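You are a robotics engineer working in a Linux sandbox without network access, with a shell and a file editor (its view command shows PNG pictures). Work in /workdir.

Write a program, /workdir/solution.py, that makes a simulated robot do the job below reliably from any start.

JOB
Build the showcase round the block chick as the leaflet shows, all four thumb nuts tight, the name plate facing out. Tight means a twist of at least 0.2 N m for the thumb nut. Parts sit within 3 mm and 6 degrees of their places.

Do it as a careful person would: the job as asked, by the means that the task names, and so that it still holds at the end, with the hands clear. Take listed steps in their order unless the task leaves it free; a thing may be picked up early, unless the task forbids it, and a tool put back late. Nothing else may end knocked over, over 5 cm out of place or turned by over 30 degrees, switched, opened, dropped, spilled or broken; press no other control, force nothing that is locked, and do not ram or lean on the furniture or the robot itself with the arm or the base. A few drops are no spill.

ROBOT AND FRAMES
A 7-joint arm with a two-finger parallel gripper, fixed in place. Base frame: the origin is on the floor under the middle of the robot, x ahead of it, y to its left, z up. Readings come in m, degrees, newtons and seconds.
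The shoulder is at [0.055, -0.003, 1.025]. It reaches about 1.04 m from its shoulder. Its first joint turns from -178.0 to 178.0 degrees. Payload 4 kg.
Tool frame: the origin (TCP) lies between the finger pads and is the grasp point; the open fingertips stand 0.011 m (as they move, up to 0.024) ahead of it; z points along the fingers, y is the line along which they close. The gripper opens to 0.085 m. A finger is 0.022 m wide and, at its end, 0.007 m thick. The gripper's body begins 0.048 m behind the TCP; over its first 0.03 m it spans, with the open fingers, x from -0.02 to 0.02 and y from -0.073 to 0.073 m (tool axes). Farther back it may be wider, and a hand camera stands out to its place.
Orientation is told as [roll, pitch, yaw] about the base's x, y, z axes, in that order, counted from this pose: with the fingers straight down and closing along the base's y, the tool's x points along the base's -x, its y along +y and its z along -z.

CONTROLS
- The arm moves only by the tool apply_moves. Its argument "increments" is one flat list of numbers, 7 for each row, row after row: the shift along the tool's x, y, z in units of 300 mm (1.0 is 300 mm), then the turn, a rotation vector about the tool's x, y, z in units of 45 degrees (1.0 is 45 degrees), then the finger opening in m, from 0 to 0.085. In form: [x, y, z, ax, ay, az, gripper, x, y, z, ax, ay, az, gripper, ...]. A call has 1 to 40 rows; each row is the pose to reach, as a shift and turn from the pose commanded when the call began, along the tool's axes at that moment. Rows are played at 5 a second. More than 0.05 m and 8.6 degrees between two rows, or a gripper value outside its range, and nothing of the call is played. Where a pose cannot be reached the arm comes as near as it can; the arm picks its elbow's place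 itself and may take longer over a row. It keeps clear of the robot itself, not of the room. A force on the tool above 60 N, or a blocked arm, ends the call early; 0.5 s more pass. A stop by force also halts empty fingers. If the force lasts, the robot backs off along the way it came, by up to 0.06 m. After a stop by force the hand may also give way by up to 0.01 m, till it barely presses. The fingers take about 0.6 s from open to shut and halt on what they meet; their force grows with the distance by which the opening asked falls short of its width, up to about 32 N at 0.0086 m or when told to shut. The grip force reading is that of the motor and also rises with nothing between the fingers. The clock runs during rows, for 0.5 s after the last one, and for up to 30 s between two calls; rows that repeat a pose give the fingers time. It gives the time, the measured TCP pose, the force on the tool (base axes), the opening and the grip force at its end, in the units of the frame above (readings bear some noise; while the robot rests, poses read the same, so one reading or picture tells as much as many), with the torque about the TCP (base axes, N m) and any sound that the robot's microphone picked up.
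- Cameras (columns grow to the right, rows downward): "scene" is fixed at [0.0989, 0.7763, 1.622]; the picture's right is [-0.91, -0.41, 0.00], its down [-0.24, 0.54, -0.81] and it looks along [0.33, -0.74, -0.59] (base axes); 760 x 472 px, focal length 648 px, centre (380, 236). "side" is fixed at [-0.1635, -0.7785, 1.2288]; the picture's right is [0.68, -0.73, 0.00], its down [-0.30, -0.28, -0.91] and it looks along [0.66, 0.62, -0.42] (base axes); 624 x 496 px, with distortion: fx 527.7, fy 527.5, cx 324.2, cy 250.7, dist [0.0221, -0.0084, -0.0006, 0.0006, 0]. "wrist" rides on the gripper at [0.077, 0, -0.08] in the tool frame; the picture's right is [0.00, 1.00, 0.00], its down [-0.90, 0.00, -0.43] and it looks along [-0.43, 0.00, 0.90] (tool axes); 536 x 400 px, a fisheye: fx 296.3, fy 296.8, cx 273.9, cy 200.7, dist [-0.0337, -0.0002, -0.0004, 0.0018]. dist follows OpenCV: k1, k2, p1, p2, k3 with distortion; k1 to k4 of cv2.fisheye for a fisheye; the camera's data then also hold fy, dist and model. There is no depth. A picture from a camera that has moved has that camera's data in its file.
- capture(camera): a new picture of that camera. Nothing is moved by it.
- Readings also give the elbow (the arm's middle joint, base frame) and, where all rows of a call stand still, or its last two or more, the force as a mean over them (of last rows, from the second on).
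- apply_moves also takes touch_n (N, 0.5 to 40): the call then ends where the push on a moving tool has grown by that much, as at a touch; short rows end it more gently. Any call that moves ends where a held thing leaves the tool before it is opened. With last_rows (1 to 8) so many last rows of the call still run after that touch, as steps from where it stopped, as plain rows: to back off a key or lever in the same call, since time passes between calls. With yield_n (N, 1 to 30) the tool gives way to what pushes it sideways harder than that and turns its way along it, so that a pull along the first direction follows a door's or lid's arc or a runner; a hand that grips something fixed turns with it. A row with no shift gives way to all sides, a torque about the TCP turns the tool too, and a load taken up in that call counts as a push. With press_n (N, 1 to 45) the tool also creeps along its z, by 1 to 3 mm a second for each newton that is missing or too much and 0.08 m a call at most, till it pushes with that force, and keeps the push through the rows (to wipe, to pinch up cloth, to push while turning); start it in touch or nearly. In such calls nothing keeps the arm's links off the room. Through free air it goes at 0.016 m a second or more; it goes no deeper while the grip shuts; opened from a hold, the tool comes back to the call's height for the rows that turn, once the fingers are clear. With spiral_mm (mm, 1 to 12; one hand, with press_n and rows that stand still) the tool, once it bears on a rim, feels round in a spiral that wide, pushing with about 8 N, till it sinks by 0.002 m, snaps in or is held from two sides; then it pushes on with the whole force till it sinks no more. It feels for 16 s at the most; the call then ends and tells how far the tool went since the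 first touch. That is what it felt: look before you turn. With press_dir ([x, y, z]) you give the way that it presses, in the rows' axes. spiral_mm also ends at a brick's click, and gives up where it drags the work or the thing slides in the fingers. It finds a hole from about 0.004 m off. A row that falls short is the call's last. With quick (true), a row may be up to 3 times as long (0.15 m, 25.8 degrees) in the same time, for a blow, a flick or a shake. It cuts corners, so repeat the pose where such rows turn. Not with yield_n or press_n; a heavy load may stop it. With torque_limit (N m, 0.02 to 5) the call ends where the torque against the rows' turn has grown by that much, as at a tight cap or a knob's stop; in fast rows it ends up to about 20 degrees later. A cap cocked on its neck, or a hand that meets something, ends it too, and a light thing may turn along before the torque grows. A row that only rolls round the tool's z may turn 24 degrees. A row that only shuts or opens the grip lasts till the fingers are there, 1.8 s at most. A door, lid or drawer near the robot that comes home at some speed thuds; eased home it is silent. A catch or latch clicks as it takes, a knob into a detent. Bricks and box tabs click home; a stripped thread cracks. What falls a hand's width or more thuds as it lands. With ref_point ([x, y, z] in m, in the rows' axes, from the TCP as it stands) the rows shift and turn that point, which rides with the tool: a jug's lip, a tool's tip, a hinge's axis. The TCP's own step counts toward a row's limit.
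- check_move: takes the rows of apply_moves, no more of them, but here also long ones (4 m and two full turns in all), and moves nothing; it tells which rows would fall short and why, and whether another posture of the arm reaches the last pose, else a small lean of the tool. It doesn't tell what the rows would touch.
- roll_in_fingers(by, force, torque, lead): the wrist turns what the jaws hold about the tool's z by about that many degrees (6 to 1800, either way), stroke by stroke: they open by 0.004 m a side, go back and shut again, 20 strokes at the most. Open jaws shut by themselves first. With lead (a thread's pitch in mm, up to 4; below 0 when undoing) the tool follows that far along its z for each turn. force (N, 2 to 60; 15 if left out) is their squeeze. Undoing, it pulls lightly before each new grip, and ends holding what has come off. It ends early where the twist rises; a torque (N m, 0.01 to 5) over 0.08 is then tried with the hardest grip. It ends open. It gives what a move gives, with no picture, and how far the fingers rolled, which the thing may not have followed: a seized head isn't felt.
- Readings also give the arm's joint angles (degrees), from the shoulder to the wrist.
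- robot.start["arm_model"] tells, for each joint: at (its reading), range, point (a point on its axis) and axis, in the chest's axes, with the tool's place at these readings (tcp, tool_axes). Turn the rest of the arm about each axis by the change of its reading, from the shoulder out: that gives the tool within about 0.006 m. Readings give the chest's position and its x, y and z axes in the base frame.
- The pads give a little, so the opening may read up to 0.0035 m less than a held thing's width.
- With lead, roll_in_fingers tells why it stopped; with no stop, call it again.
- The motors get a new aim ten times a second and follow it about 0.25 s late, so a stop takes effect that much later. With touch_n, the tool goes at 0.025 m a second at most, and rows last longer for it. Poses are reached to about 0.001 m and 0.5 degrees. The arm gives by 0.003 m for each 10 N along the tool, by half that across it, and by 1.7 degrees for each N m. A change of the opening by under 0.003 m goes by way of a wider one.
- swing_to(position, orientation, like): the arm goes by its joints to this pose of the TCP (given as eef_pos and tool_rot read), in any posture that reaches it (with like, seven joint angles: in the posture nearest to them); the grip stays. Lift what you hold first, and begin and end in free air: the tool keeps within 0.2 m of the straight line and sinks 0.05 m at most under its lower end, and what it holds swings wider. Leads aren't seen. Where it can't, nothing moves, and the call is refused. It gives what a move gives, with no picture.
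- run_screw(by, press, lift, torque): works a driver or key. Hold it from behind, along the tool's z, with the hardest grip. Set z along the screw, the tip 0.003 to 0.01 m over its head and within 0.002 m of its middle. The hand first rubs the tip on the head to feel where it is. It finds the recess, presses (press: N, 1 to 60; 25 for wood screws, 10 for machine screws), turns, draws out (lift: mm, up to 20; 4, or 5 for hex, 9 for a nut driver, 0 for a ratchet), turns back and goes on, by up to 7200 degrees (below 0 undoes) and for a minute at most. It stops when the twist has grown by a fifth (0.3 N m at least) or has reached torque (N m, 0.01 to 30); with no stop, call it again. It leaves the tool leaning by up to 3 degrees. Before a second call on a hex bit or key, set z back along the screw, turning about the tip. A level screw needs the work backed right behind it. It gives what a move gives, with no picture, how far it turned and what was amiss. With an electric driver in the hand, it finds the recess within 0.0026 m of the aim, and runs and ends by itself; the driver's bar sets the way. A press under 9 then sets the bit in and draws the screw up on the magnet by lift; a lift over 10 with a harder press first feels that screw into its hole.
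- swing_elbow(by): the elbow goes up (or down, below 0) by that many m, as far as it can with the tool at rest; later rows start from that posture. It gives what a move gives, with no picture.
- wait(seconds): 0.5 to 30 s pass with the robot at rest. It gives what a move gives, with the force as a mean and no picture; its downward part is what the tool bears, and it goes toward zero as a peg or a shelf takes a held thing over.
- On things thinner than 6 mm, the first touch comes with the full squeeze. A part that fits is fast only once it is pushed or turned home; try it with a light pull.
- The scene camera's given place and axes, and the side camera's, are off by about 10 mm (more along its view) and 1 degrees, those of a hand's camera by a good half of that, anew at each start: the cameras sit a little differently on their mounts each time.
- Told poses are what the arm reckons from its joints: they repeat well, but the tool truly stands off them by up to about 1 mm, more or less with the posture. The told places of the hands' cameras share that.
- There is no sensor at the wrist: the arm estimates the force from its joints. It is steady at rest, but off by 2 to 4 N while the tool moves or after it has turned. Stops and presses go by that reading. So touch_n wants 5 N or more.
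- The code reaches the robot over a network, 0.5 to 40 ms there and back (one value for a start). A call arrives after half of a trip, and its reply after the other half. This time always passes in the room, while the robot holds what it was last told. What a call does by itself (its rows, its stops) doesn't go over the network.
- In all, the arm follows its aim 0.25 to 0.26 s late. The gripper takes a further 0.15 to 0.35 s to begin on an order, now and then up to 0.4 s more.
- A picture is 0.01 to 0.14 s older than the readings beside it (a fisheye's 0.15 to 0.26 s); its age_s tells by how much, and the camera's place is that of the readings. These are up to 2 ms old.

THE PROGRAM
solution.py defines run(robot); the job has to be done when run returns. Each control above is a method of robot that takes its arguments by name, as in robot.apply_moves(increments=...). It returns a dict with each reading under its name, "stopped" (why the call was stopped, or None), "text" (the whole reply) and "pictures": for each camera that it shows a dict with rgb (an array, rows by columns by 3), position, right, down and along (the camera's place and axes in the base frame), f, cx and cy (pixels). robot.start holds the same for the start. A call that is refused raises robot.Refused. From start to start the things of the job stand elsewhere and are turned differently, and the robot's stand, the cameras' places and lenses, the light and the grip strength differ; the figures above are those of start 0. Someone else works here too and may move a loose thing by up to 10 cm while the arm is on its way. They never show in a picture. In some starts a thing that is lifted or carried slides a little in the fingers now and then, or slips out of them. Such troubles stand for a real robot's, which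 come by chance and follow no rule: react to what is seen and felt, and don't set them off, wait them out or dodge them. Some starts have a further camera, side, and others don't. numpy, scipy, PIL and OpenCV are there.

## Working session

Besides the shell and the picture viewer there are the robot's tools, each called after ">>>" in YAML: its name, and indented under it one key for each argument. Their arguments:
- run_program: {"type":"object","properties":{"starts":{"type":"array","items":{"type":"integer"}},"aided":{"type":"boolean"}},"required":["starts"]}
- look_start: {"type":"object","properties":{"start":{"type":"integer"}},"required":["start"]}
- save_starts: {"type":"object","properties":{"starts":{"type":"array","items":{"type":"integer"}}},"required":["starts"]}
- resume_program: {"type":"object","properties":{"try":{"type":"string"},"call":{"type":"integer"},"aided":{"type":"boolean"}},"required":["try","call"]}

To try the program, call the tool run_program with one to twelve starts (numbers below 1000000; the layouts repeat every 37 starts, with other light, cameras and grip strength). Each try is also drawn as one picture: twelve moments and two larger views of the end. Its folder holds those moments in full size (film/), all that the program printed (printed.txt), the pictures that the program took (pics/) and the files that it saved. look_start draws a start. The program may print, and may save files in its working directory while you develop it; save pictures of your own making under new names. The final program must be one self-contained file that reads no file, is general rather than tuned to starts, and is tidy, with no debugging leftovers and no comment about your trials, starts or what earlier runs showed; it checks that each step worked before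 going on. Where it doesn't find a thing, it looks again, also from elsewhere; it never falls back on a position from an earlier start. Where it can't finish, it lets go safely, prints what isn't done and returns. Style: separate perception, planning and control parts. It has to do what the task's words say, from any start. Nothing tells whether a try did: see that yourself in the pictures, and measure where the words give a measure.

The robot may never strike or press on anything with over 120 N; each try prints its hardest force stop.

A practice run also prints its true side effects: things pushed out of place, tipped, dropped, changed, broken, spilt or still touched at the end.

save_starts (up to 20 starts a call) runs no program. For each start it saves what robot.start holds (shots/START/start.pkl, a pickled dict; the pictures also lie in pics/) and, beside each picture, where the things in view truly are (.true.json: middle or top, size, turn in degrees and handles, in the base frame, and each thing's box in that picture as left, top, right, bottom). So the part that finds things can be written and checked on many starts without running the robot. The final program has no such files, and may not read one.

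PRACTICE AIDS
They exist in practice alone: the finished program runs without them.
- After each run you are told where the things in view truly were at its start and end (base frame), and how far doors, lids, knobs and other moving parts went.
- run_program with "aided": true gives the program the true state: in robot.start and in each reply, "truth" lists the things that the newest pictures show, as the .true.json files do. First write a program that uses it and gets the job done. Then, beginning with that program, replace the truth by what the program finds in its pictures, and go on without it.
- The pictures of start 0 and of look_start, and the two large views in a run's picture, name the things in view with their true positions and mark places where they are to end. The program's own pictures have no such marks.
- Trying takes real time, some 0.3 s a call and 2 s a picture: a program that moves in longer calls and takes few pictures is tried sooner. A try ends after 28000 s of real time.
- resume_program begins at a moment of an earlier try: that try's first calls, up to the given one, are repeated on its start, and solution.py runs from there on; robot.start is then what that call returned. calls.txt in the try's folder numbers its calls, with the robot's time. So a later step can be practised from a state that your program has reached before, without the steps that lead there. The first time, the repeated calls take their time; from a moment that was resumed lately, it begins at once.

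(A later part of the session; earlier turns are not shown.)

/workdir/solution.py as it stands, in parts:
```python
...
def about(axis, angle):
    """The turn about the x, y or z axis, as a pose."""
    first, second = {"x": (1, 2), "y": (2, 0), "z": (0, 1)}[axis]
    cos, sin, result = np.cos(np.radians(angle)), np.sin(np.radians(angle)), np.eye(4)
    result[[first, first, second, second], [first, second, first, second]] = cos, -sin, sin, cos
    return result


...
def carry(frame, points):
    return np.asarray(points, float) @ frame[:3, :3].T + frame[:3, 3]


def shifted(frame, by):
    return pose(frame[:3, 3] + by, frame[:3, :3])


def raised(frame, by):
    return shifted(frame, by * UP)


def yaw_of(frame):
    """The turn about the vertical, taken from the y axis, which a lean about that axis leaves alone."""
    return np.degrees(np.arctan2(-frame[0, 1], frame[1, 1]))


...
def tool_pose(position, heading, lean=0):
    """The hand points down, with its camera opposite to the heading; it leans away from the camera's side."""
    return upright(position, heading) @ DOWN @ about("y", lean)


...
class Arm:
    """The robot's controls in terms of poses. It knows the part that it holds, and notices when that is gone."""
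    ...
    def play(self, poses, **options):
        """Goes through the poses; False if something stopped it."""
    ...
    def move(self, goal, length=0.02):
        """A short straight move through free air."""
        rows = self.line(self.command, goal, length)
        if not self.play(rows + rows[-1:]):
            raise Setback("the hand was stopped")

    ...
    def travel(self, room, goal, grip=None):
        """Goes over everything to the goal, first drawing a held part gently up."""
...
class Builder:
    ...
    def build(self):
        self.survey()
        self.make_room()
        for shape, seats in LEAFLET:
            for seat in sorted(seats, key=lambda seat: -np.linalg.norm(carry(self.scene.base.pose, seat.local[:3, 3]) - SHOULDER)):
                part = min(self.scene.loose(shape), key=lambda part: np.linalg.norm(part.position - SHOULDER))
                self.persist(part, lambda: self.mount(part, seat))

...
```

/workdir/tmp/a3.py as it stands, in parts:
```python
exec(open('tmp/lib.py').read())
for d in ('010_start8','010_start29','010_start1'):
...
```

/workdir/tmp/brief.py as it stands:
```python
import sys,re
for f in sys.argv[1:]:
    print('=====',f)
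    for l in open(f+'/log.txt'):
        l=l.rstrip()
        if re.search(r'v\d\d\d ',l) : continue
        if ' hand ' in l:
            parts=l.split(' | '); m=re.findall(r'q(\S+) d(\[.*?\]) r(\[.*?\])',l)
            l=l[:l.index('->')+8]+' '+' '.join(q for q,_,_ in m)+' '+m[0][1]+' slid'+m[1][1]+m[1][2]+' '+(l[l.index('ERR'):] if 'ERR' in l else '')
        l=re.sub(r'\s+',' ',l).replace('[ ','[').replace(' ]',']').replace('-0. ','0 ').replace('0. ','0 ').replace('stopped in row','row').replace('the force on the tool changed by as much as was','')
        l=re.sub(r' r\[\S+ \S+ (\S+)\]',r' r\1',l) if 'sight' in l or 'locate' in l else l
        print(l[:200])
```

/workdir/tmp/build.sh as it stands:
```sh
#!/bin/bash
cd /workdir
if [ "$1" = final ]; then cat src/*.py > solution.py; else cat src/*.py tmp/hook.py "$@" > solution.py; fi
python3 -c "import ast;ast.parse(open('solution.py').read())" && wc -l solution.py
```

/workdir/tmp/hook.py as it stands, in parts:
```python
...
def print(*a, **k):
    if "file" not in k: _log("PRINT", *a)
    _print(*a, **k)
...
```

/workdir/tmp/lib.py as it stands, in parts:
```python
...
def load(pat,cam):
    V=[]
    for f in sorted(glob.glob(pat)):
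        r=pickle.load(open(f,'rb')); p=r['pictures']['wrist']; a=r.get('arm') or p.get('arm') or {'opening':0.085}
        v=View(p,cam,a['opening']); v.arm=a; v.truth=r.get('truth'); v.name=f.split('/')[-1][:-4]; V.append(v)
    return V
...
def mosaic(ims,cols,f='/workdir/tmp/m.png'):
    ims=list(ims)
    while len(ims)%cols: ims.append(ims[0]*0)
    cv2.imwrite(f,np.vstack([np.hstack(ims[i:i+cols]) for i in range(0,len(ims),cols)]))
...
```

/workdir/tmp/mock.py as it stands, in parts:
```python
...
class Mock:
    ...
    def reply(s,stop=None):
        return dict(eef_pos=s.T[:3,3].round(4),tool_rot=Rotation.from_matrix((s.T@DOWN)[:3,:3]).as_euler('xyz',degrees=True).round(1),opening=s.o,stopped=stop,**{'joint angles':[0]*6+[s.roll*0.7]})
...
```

```bash
cd /workdir; python3 tmp/brief.py runs/011_start33 | awk '/MOUNT lid/{f=1} f' | cut -c1-190; tail -1 runs/011_start*/log.txt
```

```text
 326.1 c179 MOUNT lid cpu 24 real 713
 326.1 c179 GRASP lid lean 0 at [0 0 37.8] open 51
 329.5 c181 sight lid -> True lid q0.98/128 d[-0.2 -0.4 -0.] r-0.1 ERR[0.5 -1.7 -0.] dy-0.1
 334.4 c184 held 33.7 g39.7
 338.1 c186 hand lid -> True 0.81/103 0.81/103 0.81/103 0.81/103 [-0.2 0.5 -0.3] slid[-0.2 0.5 -0.4][-0.1 0.1 -0.2] ERR[0.8 -1.1 -0.3] dy-0.1
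 338.1 c186 sight base -> True base q0.56/48 d[-1.4 1.3 -0.] r0. ERR[-1. 0.6 -0.] dy0.3
 338.1 c186 locate -> True rod q0.94/17 d[0.7 -1.4 -0.] r0. | rod q0.59/17 d[0.7 -0.1 -0.] r0. | rod q0.00/0 d[0 0 0.] r0. | rod q0.00/0 d[0 0 0.] r0.
 342.5 c188 lower -0.4
 345.6 c191 sight base -> True base q0.93/14 d[0.9 -0.9 -0.] r-0. ERR[-0.2 -0.3 -0.] dy0.3
 345.6 c191 sight lid -> True lid q0.89/127 d[-1. 0.9 -0.] r0. ERR[0.2 -0.4 -0.] dy-0.0
 345.6 c191 MOUNT nut cpu 24 real 751
 345.6 c191 GRASP nut lean 0 at [0 0 26.4] open 44
 349.6 c193 sight nut -> True nut q0.94/31 d[-0.1 0.2 -0.] r0. ERR[105.2 -169.7 -9.]
 354.4 c196 held 26.8 g39.7
 360.8 c198 hand nut -> True 1.00/16 1.00/17 1.00/18 0.45/22 [0.9 0 0.3] slid[2.3 0.4 -1.][-2.9 -0.1 0.] ERR[-83.9 246.4 173.7]
 360.8 c198 sight lid -> False lid q0.54/114 d[-1.9 1.5 -0.] r0.6 ERR[-0.8 0.2 -0.] dy0.5
 360.8 c198 SEARCH base [452.7 473.7 749.] y45.3 t0.0
 392.3 c224 FOUND base [453.4 473.4 749.] y45.3 t0.0 ERR[0.5 -0.7 -0.] dy0.3
 403.8 c227 hand nut -> True 1.00/16 1.00/17 1.00/18 1.00/18 [-0.1 0 -0.1] slid[1.6 0.4 -1.6][-3.5 0 0.] ERR[-85.2 246.3 174.1]
 403.8 c227 sight lid -> True lid q0.82/114 d[-1.6 0.8 -0.] r0.1 ERR[0.1 -0.9 0.] dy-0.0
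 403.8 c227 locate -> True rod q0.76/17 d[2.1 -0.7 0.] r0.
 407.0 c229 lower 0.1
 407.0 c229 SCREW [453.2 569.7 881.] y105.3 t0.0 [453.1 570.2 881.1] y105.6 t0.3
 407.0 c230 apply 22 {'torque_limit': 0.3} [452.5 570 906.8] [0 0.1 -67.7] F [0.9 1.4 -1.3] Tz 0.3 o26.8 g40.5 J [57 64 8 25 -7 91 59] row 13: the torque grew by the amount asked; the comman
 410.9 c231 apply 1 {} [452.5 570 906.8] [0 0.1 -67.7] F [1.1 1.8 -1.9] Tz 0.29 o34.7 g0.0 J [57 64 8 26 -7 91 59]
 412.0 c232 apply 2 {} [453.3 569.8 906.8] [0 0.1 -67.7] F [0.8 1.6 -1.9] Tz 0.25 o34.7 g0.2 J [57 64 8 25 -7 91 59]
 412.9 c233 roll_ 0 {'by': 450, 'force': 15, 'torque': 0.3, 'lead': 1.0} [452.2 570.1 906.5] [0 0 -157.8] F [0.7 1.5 -2.5] Tz 0.47 o40.9 g0.0 J [57 64 9 25 -8 91 -31] 450.0
 446.9 c234 roll_ 0 {'by': 450, 'force': 15, 'torque': 0.3, 'lead': 1.0} [451.9 570.6 906.1] [-0.1 -0.1 112.4] F [2.5 0.5 -1.9] Tz 0.36 o40.9 g0.0 J [58 64 16 26 -14 91 -119] 450.0
 481.5 c235 roll_ 0 {'by': 450, 'force': 15, 'torque': 0.3, 'lead': 1.0} [452.1 570 905.] [-0.5 0 -157.9] F [1.5 0.5 -3.3] Tz 0.42 o40.9 g0.0 J [56 63 1 27 -2 90 -33] 450.0
 524.8 c236 roll_ 0 {'by': 450, 'force': 15, 'torque': 0.3, 'lead': 1.0} [452.4 569.5 903.8] [-0.7 -1. 111.9] F [0.2 0.4 -2.5] Tz 0.3 o40.9 g0.0 J [58 62 12 30 -11 88 -120] 450.0
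 559.1 c237 apply 1 {} [452.4 569.5 903.8] [-0.7 -1. 111.9] F [0.2 0.3 -2.1] Tz 0.32 o34.7 g0.0 J [58 62 12 30 -11 88 -120]
 560.0 c238 apply 5 {} [452.4 568.2 963.8] [-0.7 -1. 111.9] F [1.9 1.8 -2.9] Tz 0.33 o34.7 g0.1 J [57 63 12 16 -11 100 -121]
 561.5 c238 PRINT Not finished: a nut doesn't get tight. Not in place: nut, nut, nut, nut, name plate.
 561.5 c239 apply 4 {} [452.2 568.7 1023.8] [-4.2 -3. 112.1] F [1.2 0.2 -2.8] Tz 0.27 o34.7 g0.0 J [56 60 12 13 -11 103 -122]
 562.9 c239 END real 1367tail: option used in invalid context -- 1
```

```bash
cd /workdir; python3 tmp/brief.py runs/011_start8 > /tmp/b8.txt; grep -n "slipped" /tmp/b8.txt | head -3; awk '/MOUNT bearing/{f=1} /MOUNT turntable/{f=0} f' /tmp/b8.txt | cut -c1-170; awk '/MOUNT post/{f=1} f' /tmp/b8.txt | grep -v " apply " | head -48 | cut -c1-170;  awk '/MOUNT post/{f=1} f' /tmp/b8.txt | grep " apply " | head -14 | cut -c1-150
```

```text
35: 101.5 c49 PRINT bearing: it slipped out of the fingers; trying again
417: 932.8 c510 PRINT post: it slipped out of the fingers; trying again
 87.0 c43 MOUNT bearing cpu 29 real 161
 87.0 c43 GRASP bearing lean 0 at [0 0 24.4] open 59
 93.6 c45 sight bearing -> True bear q0.86/64 d[-0.1 0.5 0.] r0. ERR[0.3 0.2 0.3]
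 98.7 c48 held 40.9 g40.4
 98.7 c49 apply 16 {} [523.4 251.3 923.5] [-0.1 -0.4 89.2] F [-4.3 5. 1.4] Tz -0.25 o0.0 g30.5 J [29 35 2 80 -2 64 -118] row 12: the held thing left the tool; the command
 101.5 c49 PRINT bearing: it slipped out of the fingers; trying again
 101.5 c49 SEARCH bearing [523.4 251.1 899.] y-30.8 t0.3
 102.9 c50 SWING [523.7 270.3 924.6] y89.2 t160.0 [527.1 264.1 924.9] y88.7 t159.7
 103.8 c52 swing 0 {'position': [0.5237083183955564, 0.2703034029885345, 0.9746345741129732], 'orientation': [-6.3611093629270335e-15, 19.99999999999999, 89.1993018732613
 111.2 c59 FOUND bearing [557.9 169.4 749.3] y-44.9 t0.0 ERR[-0.1 0.4 0.3]
 111.2 c59 MOUNT bearing cpu 29 real 200
 111.2 c59 GRASP bearing lean 0 at [0 0 24.4] open 59
 113.2 c61 sight bearing -> True bear q0.95/64 d[-0.1 -0.2 0.] r-0. ERR[-0.2 0.2 0.3]
 118.1 c64 held 42.0 g40.9
 121.8 c66 hand bearing -> True 0.69/48 0.62/48 0.62/48 0.39/54 [-0.4 -0.3 0.4] slid[0.6 0.2 1.7][0.4 -0.5 -0.] ERR[-0.4 0.2 0.5]
 121.8 c66 sight base -> True base q0.99/197 d[0.9 -0.3 0.] r-0.1 ERR[0.5 0.4 0.3] dy-0.1
 121.8 c66 locate -> True
 126.6 c68 lower 0.5
 129.7 c71 sight base -> True base q0.95/181 d[-0.4 0.2 0.] r0.1 ERR[0.1 0.6 0.3] dy-0.1
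 129.7 c71 sight bearing -> True bear q0.91/58 d[0.3 -0.3 0.] r0. ERR[-0.7 0.5 -0.2]
 187.7 c104 MOUNT post cpu 31 real 373
 187.7 c104 GRASP post lean 0 at [0 0 89.5] open 40
 190.4 c106 sight post -> True post q1.00/60 d[0.3 -0.4 0.] r-0.4 ERR[-0.1 -0.6 0.3] dy-0.2
 194.8 c109 held 22.0 g40.4
 198.6 c111 hand post -> True 0.10/77 0.26/74 0.20/75 0.19/80 [-0.1 0 -0.] slid[0.7 0.9 6.5][-2.6 -1.7 0.3] ERR[8.8 2.8 27.1] dy0.8 TILT12
 198.6 c111 sight base -> True base q0.99/184 d[0.7 -0.5 -0.] r0. ERR[0.7 0.5 0.3] dy-0.1
 198.6 c111 locate -> True rod q1.00/16 d[-0.3 0.2 0.] r-0.
 206.7 c115 lower 62.0
 208.8 c117 hand post -> True 0.14/78 0.17/80 0.17/72 0.15/75 [-0.2 -0.2 0.1] slid[2. 2.1 -1.7][4.2 -0.1 -0.3] ERR[11.3 13.1 26.2] dy0.0 TILT22
 208.8 c117 sight base -> True base q0.97/186 d[1. 1.3 0.] r0.8 ERR[-0.2 0.7 0.3] dy-0.3
 208.8 c117 locate -> True rod q1.00/16 d[0.5 0.1 -0.] r-0.
 215.5 c120 lower 66.3
 225.0 c126 lower 63.8
 233.6 c131 lower 60.6
 240.8 c135 lower 58.8
 248.6 c139 lower 58.7
 256.1 c143 lower 56.7
 263.6 c147 lower 56.6
 271.0 c151 lower 67.5
 278.3 c155 lower 59.7
 286.7 c160 lower 60.5
 293.9 c164 lower 60.8
 302.6 c169 lower 57.9
 311.2 c174 lower 56.9
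 318.8 c178 lower 55.4
 326.5 c182 lower 54.2
 335.3 c187 lower 53.2
 344.2 c192 lower 54.9
 344.2 c192 PRINT post: it doesn't go in; trying again
 344.2 c192 MOUNT post cpu 31 real 743
 346.7 c194 hand post -> True 0.09/76 0.24/80 0.24/75 0.30/77 [-0.3 -0.4 0.1] slid[-1.1 -1.2 -1.3][1.7 -0.4 -0.1] ERR[19.1 22.1 20.4] dy-0.3 TILT36
 346.7 c194 sight base -> True base q0.93/184 d[0.9 0.2 -0.] r0.3 ERR[-0.3 0.9 0.3] dy0.0
 346.7 c194 locate -> True rod q1.00/16 d[-0.1 0.4 -0.] r-0.
 353.9 c197 lower 57.9
 356.1 c199 hand post -> True 0.14/77 0.16/83 0.25/79 0.22/79 [0.2 0.2 -0.1] slid[-3.8 -4.2 -5.9][4.7 0.7 0.2] ERR[19.6 21.9 21.] dy-0.8 TILT35
 356.1 c199 sight base -> True base q0.89/180 d[-0.1 -0.4 -0.] r0. ERR[-0.5 0.5 0.3] dy0.1
 356.1 c199 locate -> True rod q1.00/16 d[-0.1 0.7 -0.] r-0.
 364.4 c203 lower 57.7
 373.3 c208 lower 57.8
 380.9 c212 lower 58.7
 388.5 c216 lower 58.1
 396.1 c220 lower 57.1
 403.8 c224 lower 55.4
 411.4 c228 lower 55.5
 418.6 c232 lower 65.6
 425.9 c236 lower 58.6
 433.5 c240 lower 59.6
 440.8 c244 lower 60.5
 200.1 c113 apply 32 {'touch_n': 6} [567.7 401.2 939.2] [0.5 0.5 -133.8] F [2.5 0.8 -3.3] Tz -0.07 o22.0 g41.0 J [32 54 -20 44 16 84 0] row 15:  ask
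 203.6 c114 apply 19 {'touch_n': 10} [563.7 399.1 918.6] [-0.5 -0.8 -134.4] F [-0.8 -2.3 -3.9] Tz -0.05 o22.0 g40.9 J [31 55 -20 45 16 83 0] row 7:  a
 205.5 c115 apply 15 {'touch_n': 10} [565.7 401.7 919.] [-0.2 -0.3 -134.] F [0 -0.8 -0.8] Tz 0.01 o22.0 g41.6 J [32 55 -20 45 16 82 0] row 3:  aske
 210.3 c119 apply 32 {'touch_n': 6} [567. 403.3 924.2] [-0.1 -0.3 -133.5] F [-3.1 -0.9 -0.3] Tz 0.28 o22.0 g41.0 J [32 55 -19 44 15 84 1] row 17:  ask
 214.3 c120 apply 16 {'touch_n': 10} [568.5 403.9 923.3] [-0.2 -0.3 -132.9] F [-2.7 -1.5 0.] Tz -0.09 o22.0 g41.2 J [32 55 -19 43 15 84 2] row 3:  ask
 217.7 c123 apply 30 {'touch_n': 6} [568.4 403.9 923.5] [-0.1 0.1 -133.4] F [-1.1 2.6 -0.5] Tz -0.04 o22.0 g41.1 J [32 55 -18 44 15 83 2] row 16:  ask
 221.5 c124 apply 16 {'touch_n': 10} [568.2 403.4 922.4] [-0.5 -0.1 -133.2] F [-4. -0.6 -1.2] Tz -0.04 o22.0 g40.5 J [32 55 -18 44 14 83 2] row 3:  as
 222.7 c125 apply 16 {'touch_n': 10} [568.1 403.6 921.3] [0.2 0.1 -133.1] F [-1.7 0.4 -2.4] Tz 0.05 o22.0 g40.5 J [32 55 -18 45 15 82 2] row 3:  aske
 223.8 c126 apply 15 {'touch_n': 10} [567.9 403.4 920.8] [0.2 0.1 -133.1] F [-1.3 -0.4 -0.8] Tz 0.01 o22.0 g40.5 J [32 54 -18 45 15 82 2] row 3:  aske
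 227.2 c129 apply 30 {'touch_n': 6} [569.9 404.8 925.9] [-0.3 0.1 -133.2] F [-0.2 1.1 -2.7] Tz 0.11 o22.0 g40.7 J [32 55 -18 43 14 84 2] row 15:  ask
 230.8 c130 apply 16 {'touch_n': 10} [566.6 402.3 917.1] [0.2 -0.4 -133.1] F [-1.4 -3.2 -1.8] Tz 0.09 o22.0 g41.0 J [33 55 -17 45 14 82 2] row 5:  ask
 232.4 c131 apply 15 {'touch_n': 10} [569.3 404.5 917.6] [-0.2 -0.2 -133.6] F [2.4 2. -1.5] Tz -0.07 o22.0 g40.9 J [33 55 -17 44 14 83 2] row 3:  aske
 235.8 c134 apply 29 {'touch_n': 6} [568.2 403.8 915.9] [0.2 -0.2 -133.1] F [-1.1 -0.2 -0.8] Tz -0.26 o22.0 g40.9 J [33 55 -17 44 14 82 2] row 17:  as
 239.7 c135 apply 14 {'touch_n': 10} [568.2 403.8 915.8] [0.1 -0.2 -133.8] F [-1.4 -3. 1.5] Tz 0.01 o22.0 g41.0 J [33 55 -16 44 14 82 2] row 3:  aske
```

```bash
cd /workdir; python3 tmp/brief.py runs/011_start20 | awk '/MOUNT post/{f=1} f' | grep -vE "GRASP|sight base|MOUNT post" | cut -c1-170; grep -h END runs/011_*/log.txt
```

```text
 130.9 c77 sight post -> True post q1.00/60 d[0.4 -0.8 -0.] r0.4 ERR[-0.3 -1.9 0.8] dy0.3
 135.5 c80 held 22.0 g29.8
 139.2 c82 hand post -> True 0.87/76 0.91/76 0.91/76 0.55/74 [0 -0.3 0.1] slid[-0.1 -0.2 0.3][-0.1 0.4 -0.1] ERR[-0.6 -1.3 0.9] dy-0.2
 139.2 c82 locate -> True rod q1.00/17 d[0 -0.1 0.] r0.
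 147.6 c84 lower -0.2
 150.6 c87 sight post -> True post q1.00/55 d[0.4 0.4 -0.] r-0.6 ERR[-0.5 -1.2 0.8] dy-0.6
 153.6 c89 sight post -> True post q1.00/60 d[0.4 -0.5 -0.] r-0.5 ERR[-0.8 -0.9 0.8] dy0.1
 158.1 c92 held 22.0 g30.1
 161.2 c94 hand post -> True 0.84/76 0.88/76 0.88/76 0.55/74 [-0.5 -0.5 0.2] slid[-0.4 -0.4 0.9][0.4 0.4 0.4] ERR[-1. -1.3 0.9] dy0.1
 161.2 c94 locate -> True rod q1.00/17 d[-0.3 0.3 0.] r0.
 169.6 c96 lower -0.3
 172.2 c99 sight post -> True post q1.00/55 d[1.1 -0.1 -0.] r-0. ERR[-1. -1.1 0.8] dy-0.1
 174.4 c101 sight post -> True post q1.00/60 d[0.5 -0.8 -0.] r-0.3 ERR[-0.2 -1.6 0.8] dy-0.0
 178.8 c104 held 22.0 g29.9
 182.3 c106 hand post -> True 0.84/75 0.88/75 0.88/75 0.60/72 [-0.2 -0.5 0.1] slid[-0.2 -0.4 0.5][0.5 0.2 0.] ERR[-0.3 -1.7 0.3] dy-0.3
 182.3 c106 locate -> True rod q0.82/17 d[0.5 0.3 -0.] r0.
 183.7 c108 apply 32 {'touch_n': 6} [471.6 230 857.6] [0.4 -0.2 -134.] F [-0.4 1.1 1.] Tz 0.02 o22.0 g30.1 J [22 35 -11 97 9 49 9] row 32:  ask
 191.0 c108 lower 0.0
 193.7 c111 sight post -> True post q1.00/55 d[0.1 -0.3 -0.] r0.2 ERR[-0.9 -1.3 0.8] dy0.2
 196.5 c113 sight post -> True post q1.00/60 d[0.1 -1.1 -0.] r-0.7 ERR[-1.1 -1.3 0.8] dy-0.4
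 201.0 c116 held 22.0 g30.1
 204.3 c118 hand post -> True 0.80/76 0.81/75 0.81/75 0.47/75 [0.2 -0.3 -0.1] slid[0.1 -0.3 -0.3][0.4 0.2 -0.5] ERR[-0.7 -1.6 1.1] dy-1.0
 204.3 c118 locate -> True rod q0.82/17 d[0 0.7 -0.] r-0.
 205.8 c120 apply 32 {'touch_n': 6} [372.9 325.2 973.5] [0.4 0.4 -133.8] F [0.7 0.2 -0.9] Tz 0.09 o22.0 g29.6 J [37 24 -13 91 6 66 -5] row 7:  aske
 213.8 c121 lower -0.2
 217.2 c124 sight post -> True post q0.98/55 d[0.1 -0.4 -0.] r0.7 ERR[-0.9 -1.1 0.8] dy0.6
 217.2 c124 MOUNT pane cpu 29 real 521
 221.1 c126 sight pane -> True pane q0.88/60 d[-2.1 2.4 0.] r-0.1 ERR[-2.3 1. 0.3] dy-0.1
 225.7 c129 held 4.1 g26.1
 229.8 c131 hand pane -> True 0.35/43 0.47/43 0.56/45 0.58/43 [0.2 -0.4 0.] slid[2.1 -2.1 2.1][-0.4 2.5 0.1] ERR[-3.3 2.2 0.] dy-0.3
 229.8 c131 locate -> True post q0.89/57 d[0.7 0.5 -0.] r0.4 | post q0.42/53 d[0.7 0.8 0.] r-0.
 231.2 c133 apply 28 {'touch_n': 6} [518.6 374.9 911.7] [-0.3 4.2 -44.] F [-0.3 1.6 -2.5] Tz 0.16 o4.1 g26.0 J [22 50 -34 62 22 75 84] row 17:  ask
 235.2 c134 apply 12 {'touch_n': 10} [519.1 376.2 901.3] [0 3.7 -44.2] F [-3.1 1.6 -1.1] Tz 0.06 o4.1 g26.4 J [22 50 -33 64 22 73 84] row 5:  aske
 239.3 c135 lower 1.8
 242.7 c138 sight pane -> True pane q0.90/60 d[0.9 -0.7 -0.] r0.1 ERR[0.6 -1.7 0.3] dy-0.1
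 242.7 c138 MOUNT pane cpu 29 real 578
 245.5 c140 sight pane -> True pane q0.88/60 d[-2.3 2.6 0.] r-0.1 ERR[-2.9 1.5 0.3] dy-0.1
 249.8 c143 held 4.1 g26.4
 254.5 c145 hand pane -> True 0.53/43 0.86/43 0.84/43 0.84/43 [0 0 0.] slid[-2.1 -2.2 -0.1][0.1 2.7 0.1] ERR[1.2 1.6 0.2] dy-0.2
 254.5 c145 locate -> True post q0.98/55 d[0.1 1.1 0.] r-0.8 | post q0.64/55 d[0.1 -0.1 -0.] r0.
 255.9 c147 apply 28 {'touch_n': 6} [520.2 279.2 867.] [0.1 2.1 -134.1] F [3.5 4.2 -3.1] Tz 0.23 o4.1 g26.5 J [25 40 -10 84 7 54 9] row 27:  ask
 262.9 c148 lower 1.6
 266.2 c151 sight pane -> True pane q1.00/60 d[0.9 -1.5 0.] r-0.2 ERR[-0.2 -0.5 0.3] dy-0.0
 266.2 c151 MOUNT pane cpu 29 real 635
 269.7 c153 sight pane -> True pane q0.90/60 d[1.2 -1.4 -0.] r-0.1 ERR[1.1 -3. 0.3] dy-0.0
 274.5 c156 held 4.1 g26.3
 279.2 c158 hand pane -> True 0.44/41 0.85/41 0.85/41 0.85/41 [0.5 0.3 -0.1] slid[1.2 1.2 -4.][0.4 -0.5 0.] ERR[-0.9 -0.9 0.9] dy-0.3
 279.2 c158 locate -> True post q0.65/55 d[0.1 0.5 -0.] r-0.1 | post q0.98/57 d[0 0.8 -0.] r0.3
 280.6 c160 apply 28 {'touch_n': 6} [420.8 373.1 867.9] [0.7 -0.3 -134.] F [0.2 0.4 0.8] Tz 0.14 o4.1 g26.3 J [40 39 -11 86 9 56 -7] row 28:  ask
 287.2 c160 lower 1.4
 290.1 c163 sight pane -> True pane q0.90/60 d[0.6 -0.7 -0.] r0. ERR[-1. -1.5 0.3] dy0.1
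 290.1 c163 MOUNT pane cpu 29 real 689
 293.7 c165 sight pane -> True pane q0.90/60 d[-2.4 2.7 -0.] r-0.1 ERR[-3.1 1.5 0.3] dy-0.0
 298.2 c168 held 4.1 g25.9
 302.1 c170 hand pane -> True 0.37/43 0.51/45 0.56/43 0.53/43 [0.7 -0.8 -0.] slid[2.4 -2.3 0.7][-0.2 3.1 0.2] ERR[-3. 2.1 0.9] dy0.4
 302.1 c170 locate -> True post q0.45/55 d[-0.1 -0.4 0.] r0. | post q1.00/57 d[1. 0.1 -0.] r-0.4
 303.6 c172 apply 28 {'touch_n': 6} [424.7 276.2 923.3] [-0.2 4.4 -44.3] F [-2.2 1.7 -1.8] Tz -0.03 o4.1 g26.1 J [12 32 -35 93 16 61 86] row 15:  ask
 307.1 c173 apply 15 {'touch_n': 10} [423.4 277.7 898.1] [-0.2 3.3 -44.4] F [-1.7 2.2 -2.1] Tz -0.06 o4.1 g26.2 J [13 34 -34 96 18 57 84] row 7:  aske
 309.0 c174 apply 10 {'touch_n': 10} [423.2 278.4 875.5] [-0.1 4.1 -44.3] F [-1.3 1.1 -0.9] Tz -0.05 o4.1 g26.2 J [13 36 -33 97 18 53 83] row 7:  aske
 312.6 c175 lower 1.6
 316.1 c178 sight pane -> True pane q0.90/60 d[1.7 -1. 0.] r-0.3 ERR[0.4 -2.2 0.3] dy-0.2
 316.1 c178 MOUNT lid cpu 30 real 757
 319.3 c180 sight lid -> True lid q0.93/128 d[-0.7 0 -0.] r-0. ERR[-0.9 -0.4 0.8] dy0.0
 323.6 c183 held 33.6 g29.5
 323.6 c184 apply 16 {} [699.9 127.9 930.2] [0.5 0 -44.7] F [0.9 -1.4 1.1] Tz 0.08 o0.0 g22.4 J [2 56 -28 42 23 85 114] row 9: the held thing left the tool; the commanded
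 325.8 c184 PRINT lid: it slipped out of the fingers; trying again
 325.8 c184 SEARCH lid [700.6 127.6 892.6] y-44.7 t0.6
 331.3 c190 FOUND lid [698.9 126.5 749.8] y-44.9 t0.0 ERR[-0.1 -0.5 0.8] dy0.1
 331.3 c190 MOUNT lid cpu 31 real 780
 333.9 c192 sight lid -> True lid q0.97/128 d[0.8 0.1 -0.] r-0.1 ERR[0.7 -0.4 0.8] dy-0.1
 339.2 c195 held 33.6 g29.7
 343.0 c197 hand lid -> True 0.90/104 0.88/104 0.88/104 0.89/104 [-0.5 -1. -0.] slid[-0.5 -1. -0.1][0 -0.3 -0.] ERR[-0.9 -0.4 0.3] dy-0.1
 343.0 c197 SEARCH base [470 325.7 749.8] y-44.0 t0.0
 402.0 c243 PRINT Not finished: the base can't be found. Not in place: lid, nut, nut, nut, nut, name plate.
 411.5 c245 apply 7 {'touch_n': 6} [596.2 114.8 787.2] [0.1 0.1 135.2] F [0.5 0.8 -2.5] Tz 0.0 o33.6 g29.9 J [16 48 7 84 -7 49 -52] row 7:  aske
 418.6 c248 END real 925
 418.6 c248 END real 925
 562.9 c239 END real 1367
1277.2 c772 END real 3440
2217.8 c1097 END real 5527
```

```bash
cd /workdir; grep -E "v0(3[2-9]|4[0-9]) " runs/011_start8/log.txt | cut -c1-40 | tr '\n' ';'; echo; grep -E "v0(3[6-9]|[45][0-9]) " runs/011_start20/log.txt | cut -c1-32| tr '\n' ';'; cat > tmp/show.py <<'E'
exec(open('tmp/lib.py').read())
ims=[]
for a in sys.argv[2:]:
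    d,n=a.split(':'); r=pickle.load(open(glob.glob(f'runs/{d}/v{int(n):03d}*.pkl')[0],'rb')); im=r['pictures']['wrist']['rgb'][:,:,::-1].copy()
    cv2.putText(im,a,(4,16),0,0.6,(255,0,255),1); ims.append(im)
mosaic(ims,int(sys.argv[1]))
E
```

```text
 208.8 c117 v032 aim J [ 31  48 -20  42 ; 346.7 c194 v033 aim J [ 34  47 -11  41 ; 356.1 c199 v034 aim J [ 34  47 -11  42 ; 489.9 c272 v035 aim J [35 47 -8 42  6 9; 500.8 c278 v036 aim J [36 48 -8 40  6 9; 637.5 c352 v037 aim J [36 47 -7 42  5 9; 647.0 c357 v038 aim J [36 48 -7 40  5 9; 786.2 c431 v039 aim J [36 48 -6 40  5 9; 795.9 c436 v040 aim J [36 48 -6 41  5 9; 922.0 c504 v041 check J [36 54 -6 45  5; 925.0 c506 v042 grasp J [ 57  36  -7  8; 934.5 c512 v043 view_from J [47 32 -7 8; 936.7 c514 v044 view_from J [ 54  62 -1; 938.7 c516 v045 view_from J [ 34  51 -3; 940.8 c518 v046 grasp J [ 42  45 -26  7; 948.5 c523 v047 aim J [ 42  55 -25  28 ; 959.5 c528 v048 check J [ 42  55 -25  4; 963.5 c530 v049 grasp J [ 57  45  -6  6;
 217.2 c124 v036 check J [ 38  2; 221.1 c126 v037 grasp J [ 52  3; 229.8 c131 v038 aim J [ 24  46 ; 242.7 c138 v039 check J [ 22  4; 245.5 c140 v040 grasp J [ 53  3; 254.5 c145 v041 aim J [ 24  30 ; 266.2 c151 v042 check J [ 24  3; 269.7 c153 v043 grasp J [ 53  4; 279.2 c158 v044 aim J [ 38  27 ; 290.1 c163 v045 check J [ 40  3; 293.7 c165 v046 grasp J [ 54  5; 302.1 c170 v047 aim J [ 11  27 ; 316.1 c178 v048 check J [ 11  3; 319.3 c180 v049 grasp J [  2  6; 327.2 c186 v050 view_from J [ -; 329.4 c188 v051 view_from J [ 1; 331.3 c190 v052 view_from J [  ; 333.9 c192 v053 grasp J [  7  5; 343.0 c197 v054 aim J [ 27  30 ; 344.4 c199 v055 view_from J [ 2; 346.6 c201 v056 view_from J [ 3; 348.5 c203 v057 view_from J [ 4; 355.0 c205 v058 view_from J [ 3; 356.7 c207 v059 view_from J [ 1;
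```

```bash
cd /workdir; OMP_NUM_THREADS=1 python3 tmp/show.py 3 011_start8:31 011_start8:32 011_start20:33 011_start20:37 011_start20:38 011_start20:41 011_start20:44 011_start20:54 011_start20:48
```

```text
(no output)
```

View /workdir/tmp/m.png

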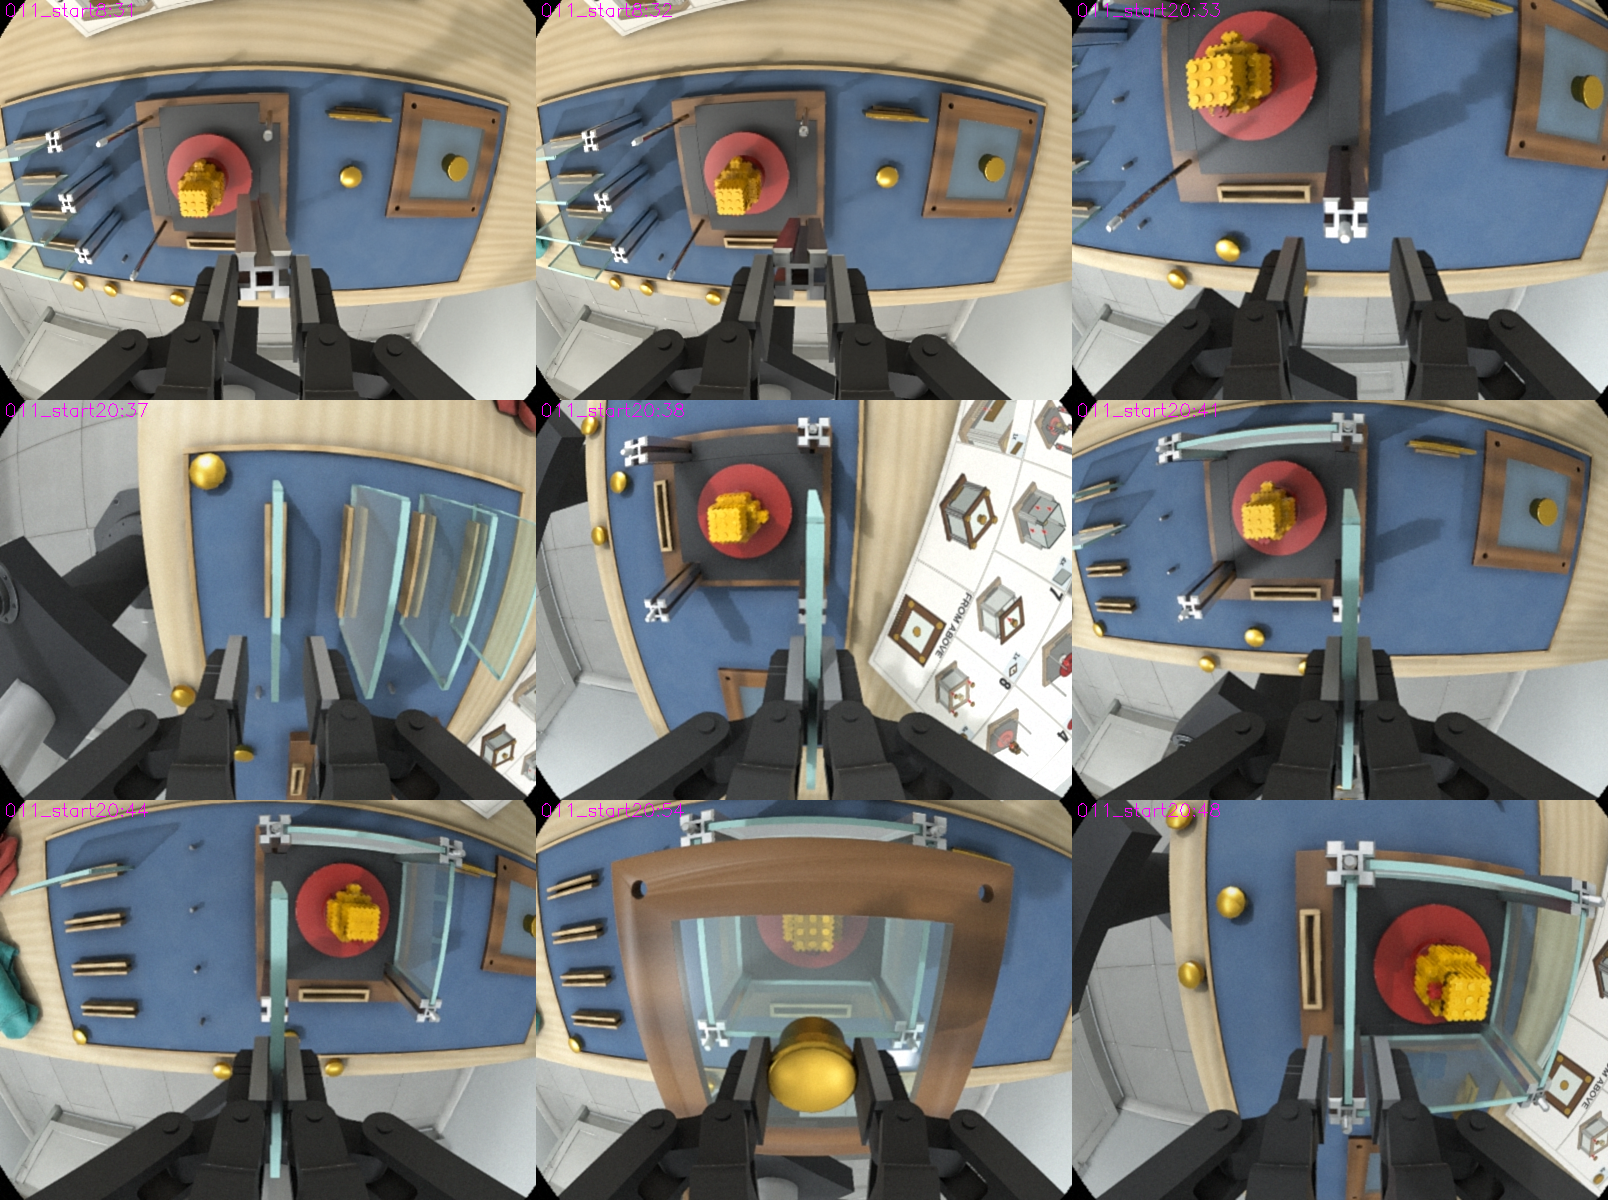

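```bash
cd /workdir
cat > tmp/x_track.py <<'E'
def run(robot):
    b = Builder(robot); arm = b.arm; tray = b.scene.tray.pose; rng = np.random.default_rng(1)
    old = Arm.take
    def take(self, reply, aim=None):
        old(self, reply, aim)
        if aim is not None and not reply["stopped"]: self.command = aim
    Arm.take = take
    room = b.room(); foot = np.array([0, 0, 0.09])
    def e(): return (carry(arm.tool, foot) - carry(arm.command, foot)) * 1000
    for k in range(9):
        p = carry(tray, (rng.uniform(-.08, .08), rng.uniform(-.04, .08), 0.27))
        goal = tool_pose(p, yaw_of(tray) + [0, -90, -180][k % 3])
        arm.travel(room, shifted(raised(goal, 0.03), carry(about("z", yaw_of(goal)), (0.03, 0, 0))))
        arm.move(raised(goal, 0.02)) if k % 2 else None
        arm.move(goal); E = [e()]
        for j in range(3):
            c = arm.command; arm.play([raised(c, -0.002 * (i + 1)) for i in range(3)], touch_n=6); E.append(e())
        c = arm.command; arm.move(shifted(c, (0.001, 0, -0.001))); E.append(e())
        c = arm.command; arm.move(shifted(c, (0, 0.001, -0.001))); E.append(e())
        print(k, " ".join("(%.1f %.1f %.1f)" % tuple(x) for x in E))
E
cat src/*.py tmp/x_track.py > solution.py
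```

```text
(no output)
```

>>> run_program:
  starts: [5,20]
  aided: true

```text
start 5: the program ran to its end; ended at 106 s after 73 calls; force stops 0; side effects: none; picture: runs/012_start5/film.png
truly, at the start (base frame, m): showcase base middle [0.455, 0.402, 0.816], turned 136.0 degrees; thrust bearing middle [0.574, 0.31, 0.754], turned 169.0 degrees; red turntable middle [0.605, 0.074, 0.762], turned -45.0 degrees; block chick middle [0.539, 0.22, 0.776], turned 67.0 degrees; showcase lid middle [0.7, 0.198, 0.765], turned -45.0 degrees; slotted post middle [0.258, 0.407, 0.799], turned -45.0 degrees; clear pane middle [0.173, 0.513, 0.797], turned -45.0 degrees; slotted post middle [0.308, 0.456, 0.799], turned -45.0 degrees; clear pane middle [0.216, 0.555, 0.797], turned -45.0 degrees; slotted post middle [0.357, 0.506, 0.799], turned -45.0 degrees; clear pane middle [0.258, 0.598, 0.797], turned -45.0 degrees; slotted post middle [0.407, 0.555, 0.799], turned -45.0 degrees; clear pane middle [0.301, 0.64, 0.797], turned -45.0 degrees; name plate middle [0.636, 0.332, 0.763], turned -45.0 degrees; thumb nut middle [0.114, 0.51, 0.756], turned -60.0 degrees; thumb nut middle [0.206, 0.419, 0.756], turned 101.0 degrees
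truly, at the end (base frame, m): showcase base middle [0.455, 0.402, 0.816], turned 136.0 degrees; thrust bearing middle [0.574, 0.31, 0.754], turned 169.0 degrees; red turntable middle [0.605, 0.074, 0.762], turned -45.0 degrees; block chick middle [0.539, 0.22, 0.776], turned 67.0 degrees; showcase lid middle [0.7, 0.198, 0.765], turned -45.0 degrees; slotted post middle [0.258, 0.407, 0.799], turned -45.0 degrees; clear pane middle [0.173, 0.513, 0.797], turned -45.0 degrees; slotted post middle [0.308, 0.456, 0.799], turned -45.0 degrees; clear pane middle [0.216, 0.555, 0.797], turned -45.0 degrees; slotted post middle [0.357, 0.506, 0.799], turned -45.0 degrees; clear pane middle [0.258, 0.598, 0.797], turned -45.0 degrees; slotted post middle [0.407, 0.555, 0.799], turned -45.0 degrees; clear pane middle [0.301, 0.64, 0.797], turned -45.0 degrees; name plate middle [0.636, 0.332, 0.763], turned -45.0 degrees; thumb nut middle [0.114, 0.51, 0.756], turned -60.0 degrees; thumb nut middle [0.206, 0.419, 0.756], turned 101.0 degrees
0 (-0.6 -0.4 0.1) (-0.1 -0.3 0.1) (-0.2 -0.3 0.2) (-0.3 -0.1 0.0) (-1.3 -0.0 0.2) (-0.8 -0.2 -0.1)
1 (-0.3 0.0 0.4) (-0.3 0.0 -0.1) (-0.3 -0.5 -0.2) (-0.1 0.0 0.4) (-0.3 -0.5 0.2) (-0.8 0.1 0.0)
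2 (-0.1 0.1 0.1) (-0.4 -0.1 -0.6) (-0.6 0.4 -0.2) (-0.8 0.4 -0.1) (-0.8 -0.2 -0.1) (-0.1 -0.4 -0.2)
3 (-0.5 -0.4 0.1) (-0.4 -0.3 0.2) (-0.4 -0.2 -0.5) (-0.5 -0.6 0.3) (-0.0 0.1 -0.2) (-1.0 -0.6 0.2)
4 (-0.4 0.1 -0.1) (0.2 0.2 -0.2) (0.4 -0.0 0.0) (-0.5 0.7 0.2) (-0.6 -0.0 0.2) (-0.3 -0.4 0.3)
5 (-0.6 -0.7 0.3) (-0.1 -0.3 0.5) (-0.2 -0.9 0.1) (0.2 -0.7 0.1) (-0.8 -0.9 0.2) (-0.1 -1.1 0.0)
6 (-0.2 -0.6 0.2) (-0.1 -0.8 0.1) (0.1 -0.9 0.4) (0.2 -0.9 0.1) (0.4 -0.6 -0.2) (0.1 -0.7 -0.1)
7 (-0.6 -0.6 0.1) (-0.3 -0.7 -0.4) (-0.3 -0.8 0.0) (-0.1 -0.7 0.2) (-1.3 -0.6 0.0) (-0.6 -0.7 0.0)
8 (0.1 -0.9 -0.1) (-0.8 -0.5 0.1) (-0.3 -0.7 -0.4) (-0.0 -1.0 -0.1) (0.4 -0.6 0.0) (-0.5 -1.0 0.3)

start 20: the program ran to its end; ended at 94 s after 69 calls; force stops 0; side effects: none; picture: runs/012_start20/film.png
truly, at the start (base frame, m): showcase base middle [0.474, 0.311, 0.816], turned -45.0 degrees; thrust bearing middle [0.511, 0.059, 0.754], turned 168.0 degrees; red turntable middle [0.605, 0.004, 0.762], turned -45.0 degrees; block chick middle [0.565, 0.19, 0.776], turned -45.0 degrees; showcase lid middle [0.7, 0.127, 0.765], turned -45.0 degrees; slotted post middle [0.258, 0.336, 0.799], turned -45.0 degrees; clear pane middle [0.173, 0.442, 0.797], turned -45.0 degrees; slotted post middle [0.308, 0.385, 0.799], turned -45.0 degrees; clear pane middle [0.216, 0.484, 0.797], turned -45.0 degrees; slotted post middle [0.357, 0.435, 0.799], turned -45.0 degrees; clear pane middle [0.258, 0.527, 0.797], turned -45.0 degrees; slotted post middle [0.407, 0.484, 0.799], turned -45.0 degrees; clear pane middle [0.301, 0.569, 0.797], turned -45.0 degrees; name plate middle [0.636, 0.262, 0.763], turned -45.0 degrees; thumb nut middle [0.089, 0.457, 0.756],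 turned -80.0 degrees; thumb nut middle [0.33, 0.157, 0.747], turned 129.0 degrees
truly, at the end (base frame, m): showcase base middle [0.474, 0.311, 0.816], turned -45.0 degrees; thrust bearing middle [0.511, 0.059, 0.754], turned 168.0 degrees; red turntable middle [0.605, 0.004, 0.762], turned -45.0 degrees; block chick middle [0.565, 0.19, 0.776], turned -45.0 degrees; showcase lid middle [0.7, 0.127, 0.765], turned -45.0 degrees; slotted post middle [0.258, 0.336, 0.799], turned -45.0 degrees; clear pane middle [0.173, 0.442, 0.797], turned -45.0 degrees; slotted post middle [0.308, 0.385, 0.799], turned -45.0 degrees; clear pane middle [0.216, 0.484, 0.797], turned -45.0 degrees; slotted post middle [0.357, 0.435, 0.799], turned -45.0 degrees; clear pane middle [0.258, 0.527, 0.797], turned -45.0 degrees; slotted post middle [0.407, 0.484, 0.799], turned -45.0 degrees; clear pane middle [0.301, 0.569, 0.797], turned -45.0 degrees; name plate middle [0.636, 0.262, 0.763], turned -45.0 degrees; thumb nut middle [0.089, 0.457, 0.756], turned -80.0 degrees; thumb nut middle [0.33, 0.157, 0.747], turned 129.0 degrees
0 (-0.5 -0.0 -0.2) (0.1 -0.0 -0.6) (-0.4 -0.1 -0.8) (0.1 0.5 -1.0) (-0.4 -0.3 -0.0) (-0.4 0.1 0.1)
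1 (-0.3 0.4 -0.2) (-0.5 0.3 -0.4) (-0.5 0.3 -0.6) (-0.4 0.4 -0.2) (-0.9 -0.3 -0.2) (-0.5 0.3 -0.5)
2 (-0.6 -0.2 -0.9) (-0.4 -0.0 -0.2) (-0.6 -0.1 -0.6) (-0.5 -0.0 0.0) (-0.8 -0.9 -0.2) (-0.8 -0.3 -0.3)
3 (-0.2 -0.4 -0.5) (-0.7 -0.6 -0.7) (0.2 0.2 -0.3) (-0.3 -0.6 -0.9) (-0.7 -0.1 -0.4) (0.3 -0.4 -0.1)
4 (0.0 0.2 -0.2) (-0.6 -0.0 -0.7) (0.0 0.1 -0.1) (-0.1 0.3 -0.6) (-0.7 -0.6 -0.5) (-0.7 -0.3 -0.6)
5 (-0.5 -0.7 -0.3) (-0.2 -0.2 -1.0) (-0.5 -0.4 0.1) (0.1 -0.0 -0.3) (-1.1 -0.1 -0.3) (-0.3 -0.3 -0.4)
6 (-0.7 -0.3 -0.1) (-0.2 0.0 -0.8) (-0.3 -0.2 -1.2) (-0.7 -0.6 -1.2) (-0.1 -0.6 -0.6) (-0.3 -0.2 -0.9)
7 (-0.8 -0.5 -0.8) (-0.7 -0.1 -0.7) (-0.5 -0.0 -0.2) (-0.6 -0.0 -0.3) (-0.7 -0.8 -0.4) (-0.7 -0.2 -0.7)
8 (0.4 -0.2 0.1) (-0.2 -0.3 -0.4) (0.2 -0.2 -0.6) (-0.1 -0.1 -0.3) (0.5 -0.4 -0.9) (-0.4 -0.6 -0.7)
```

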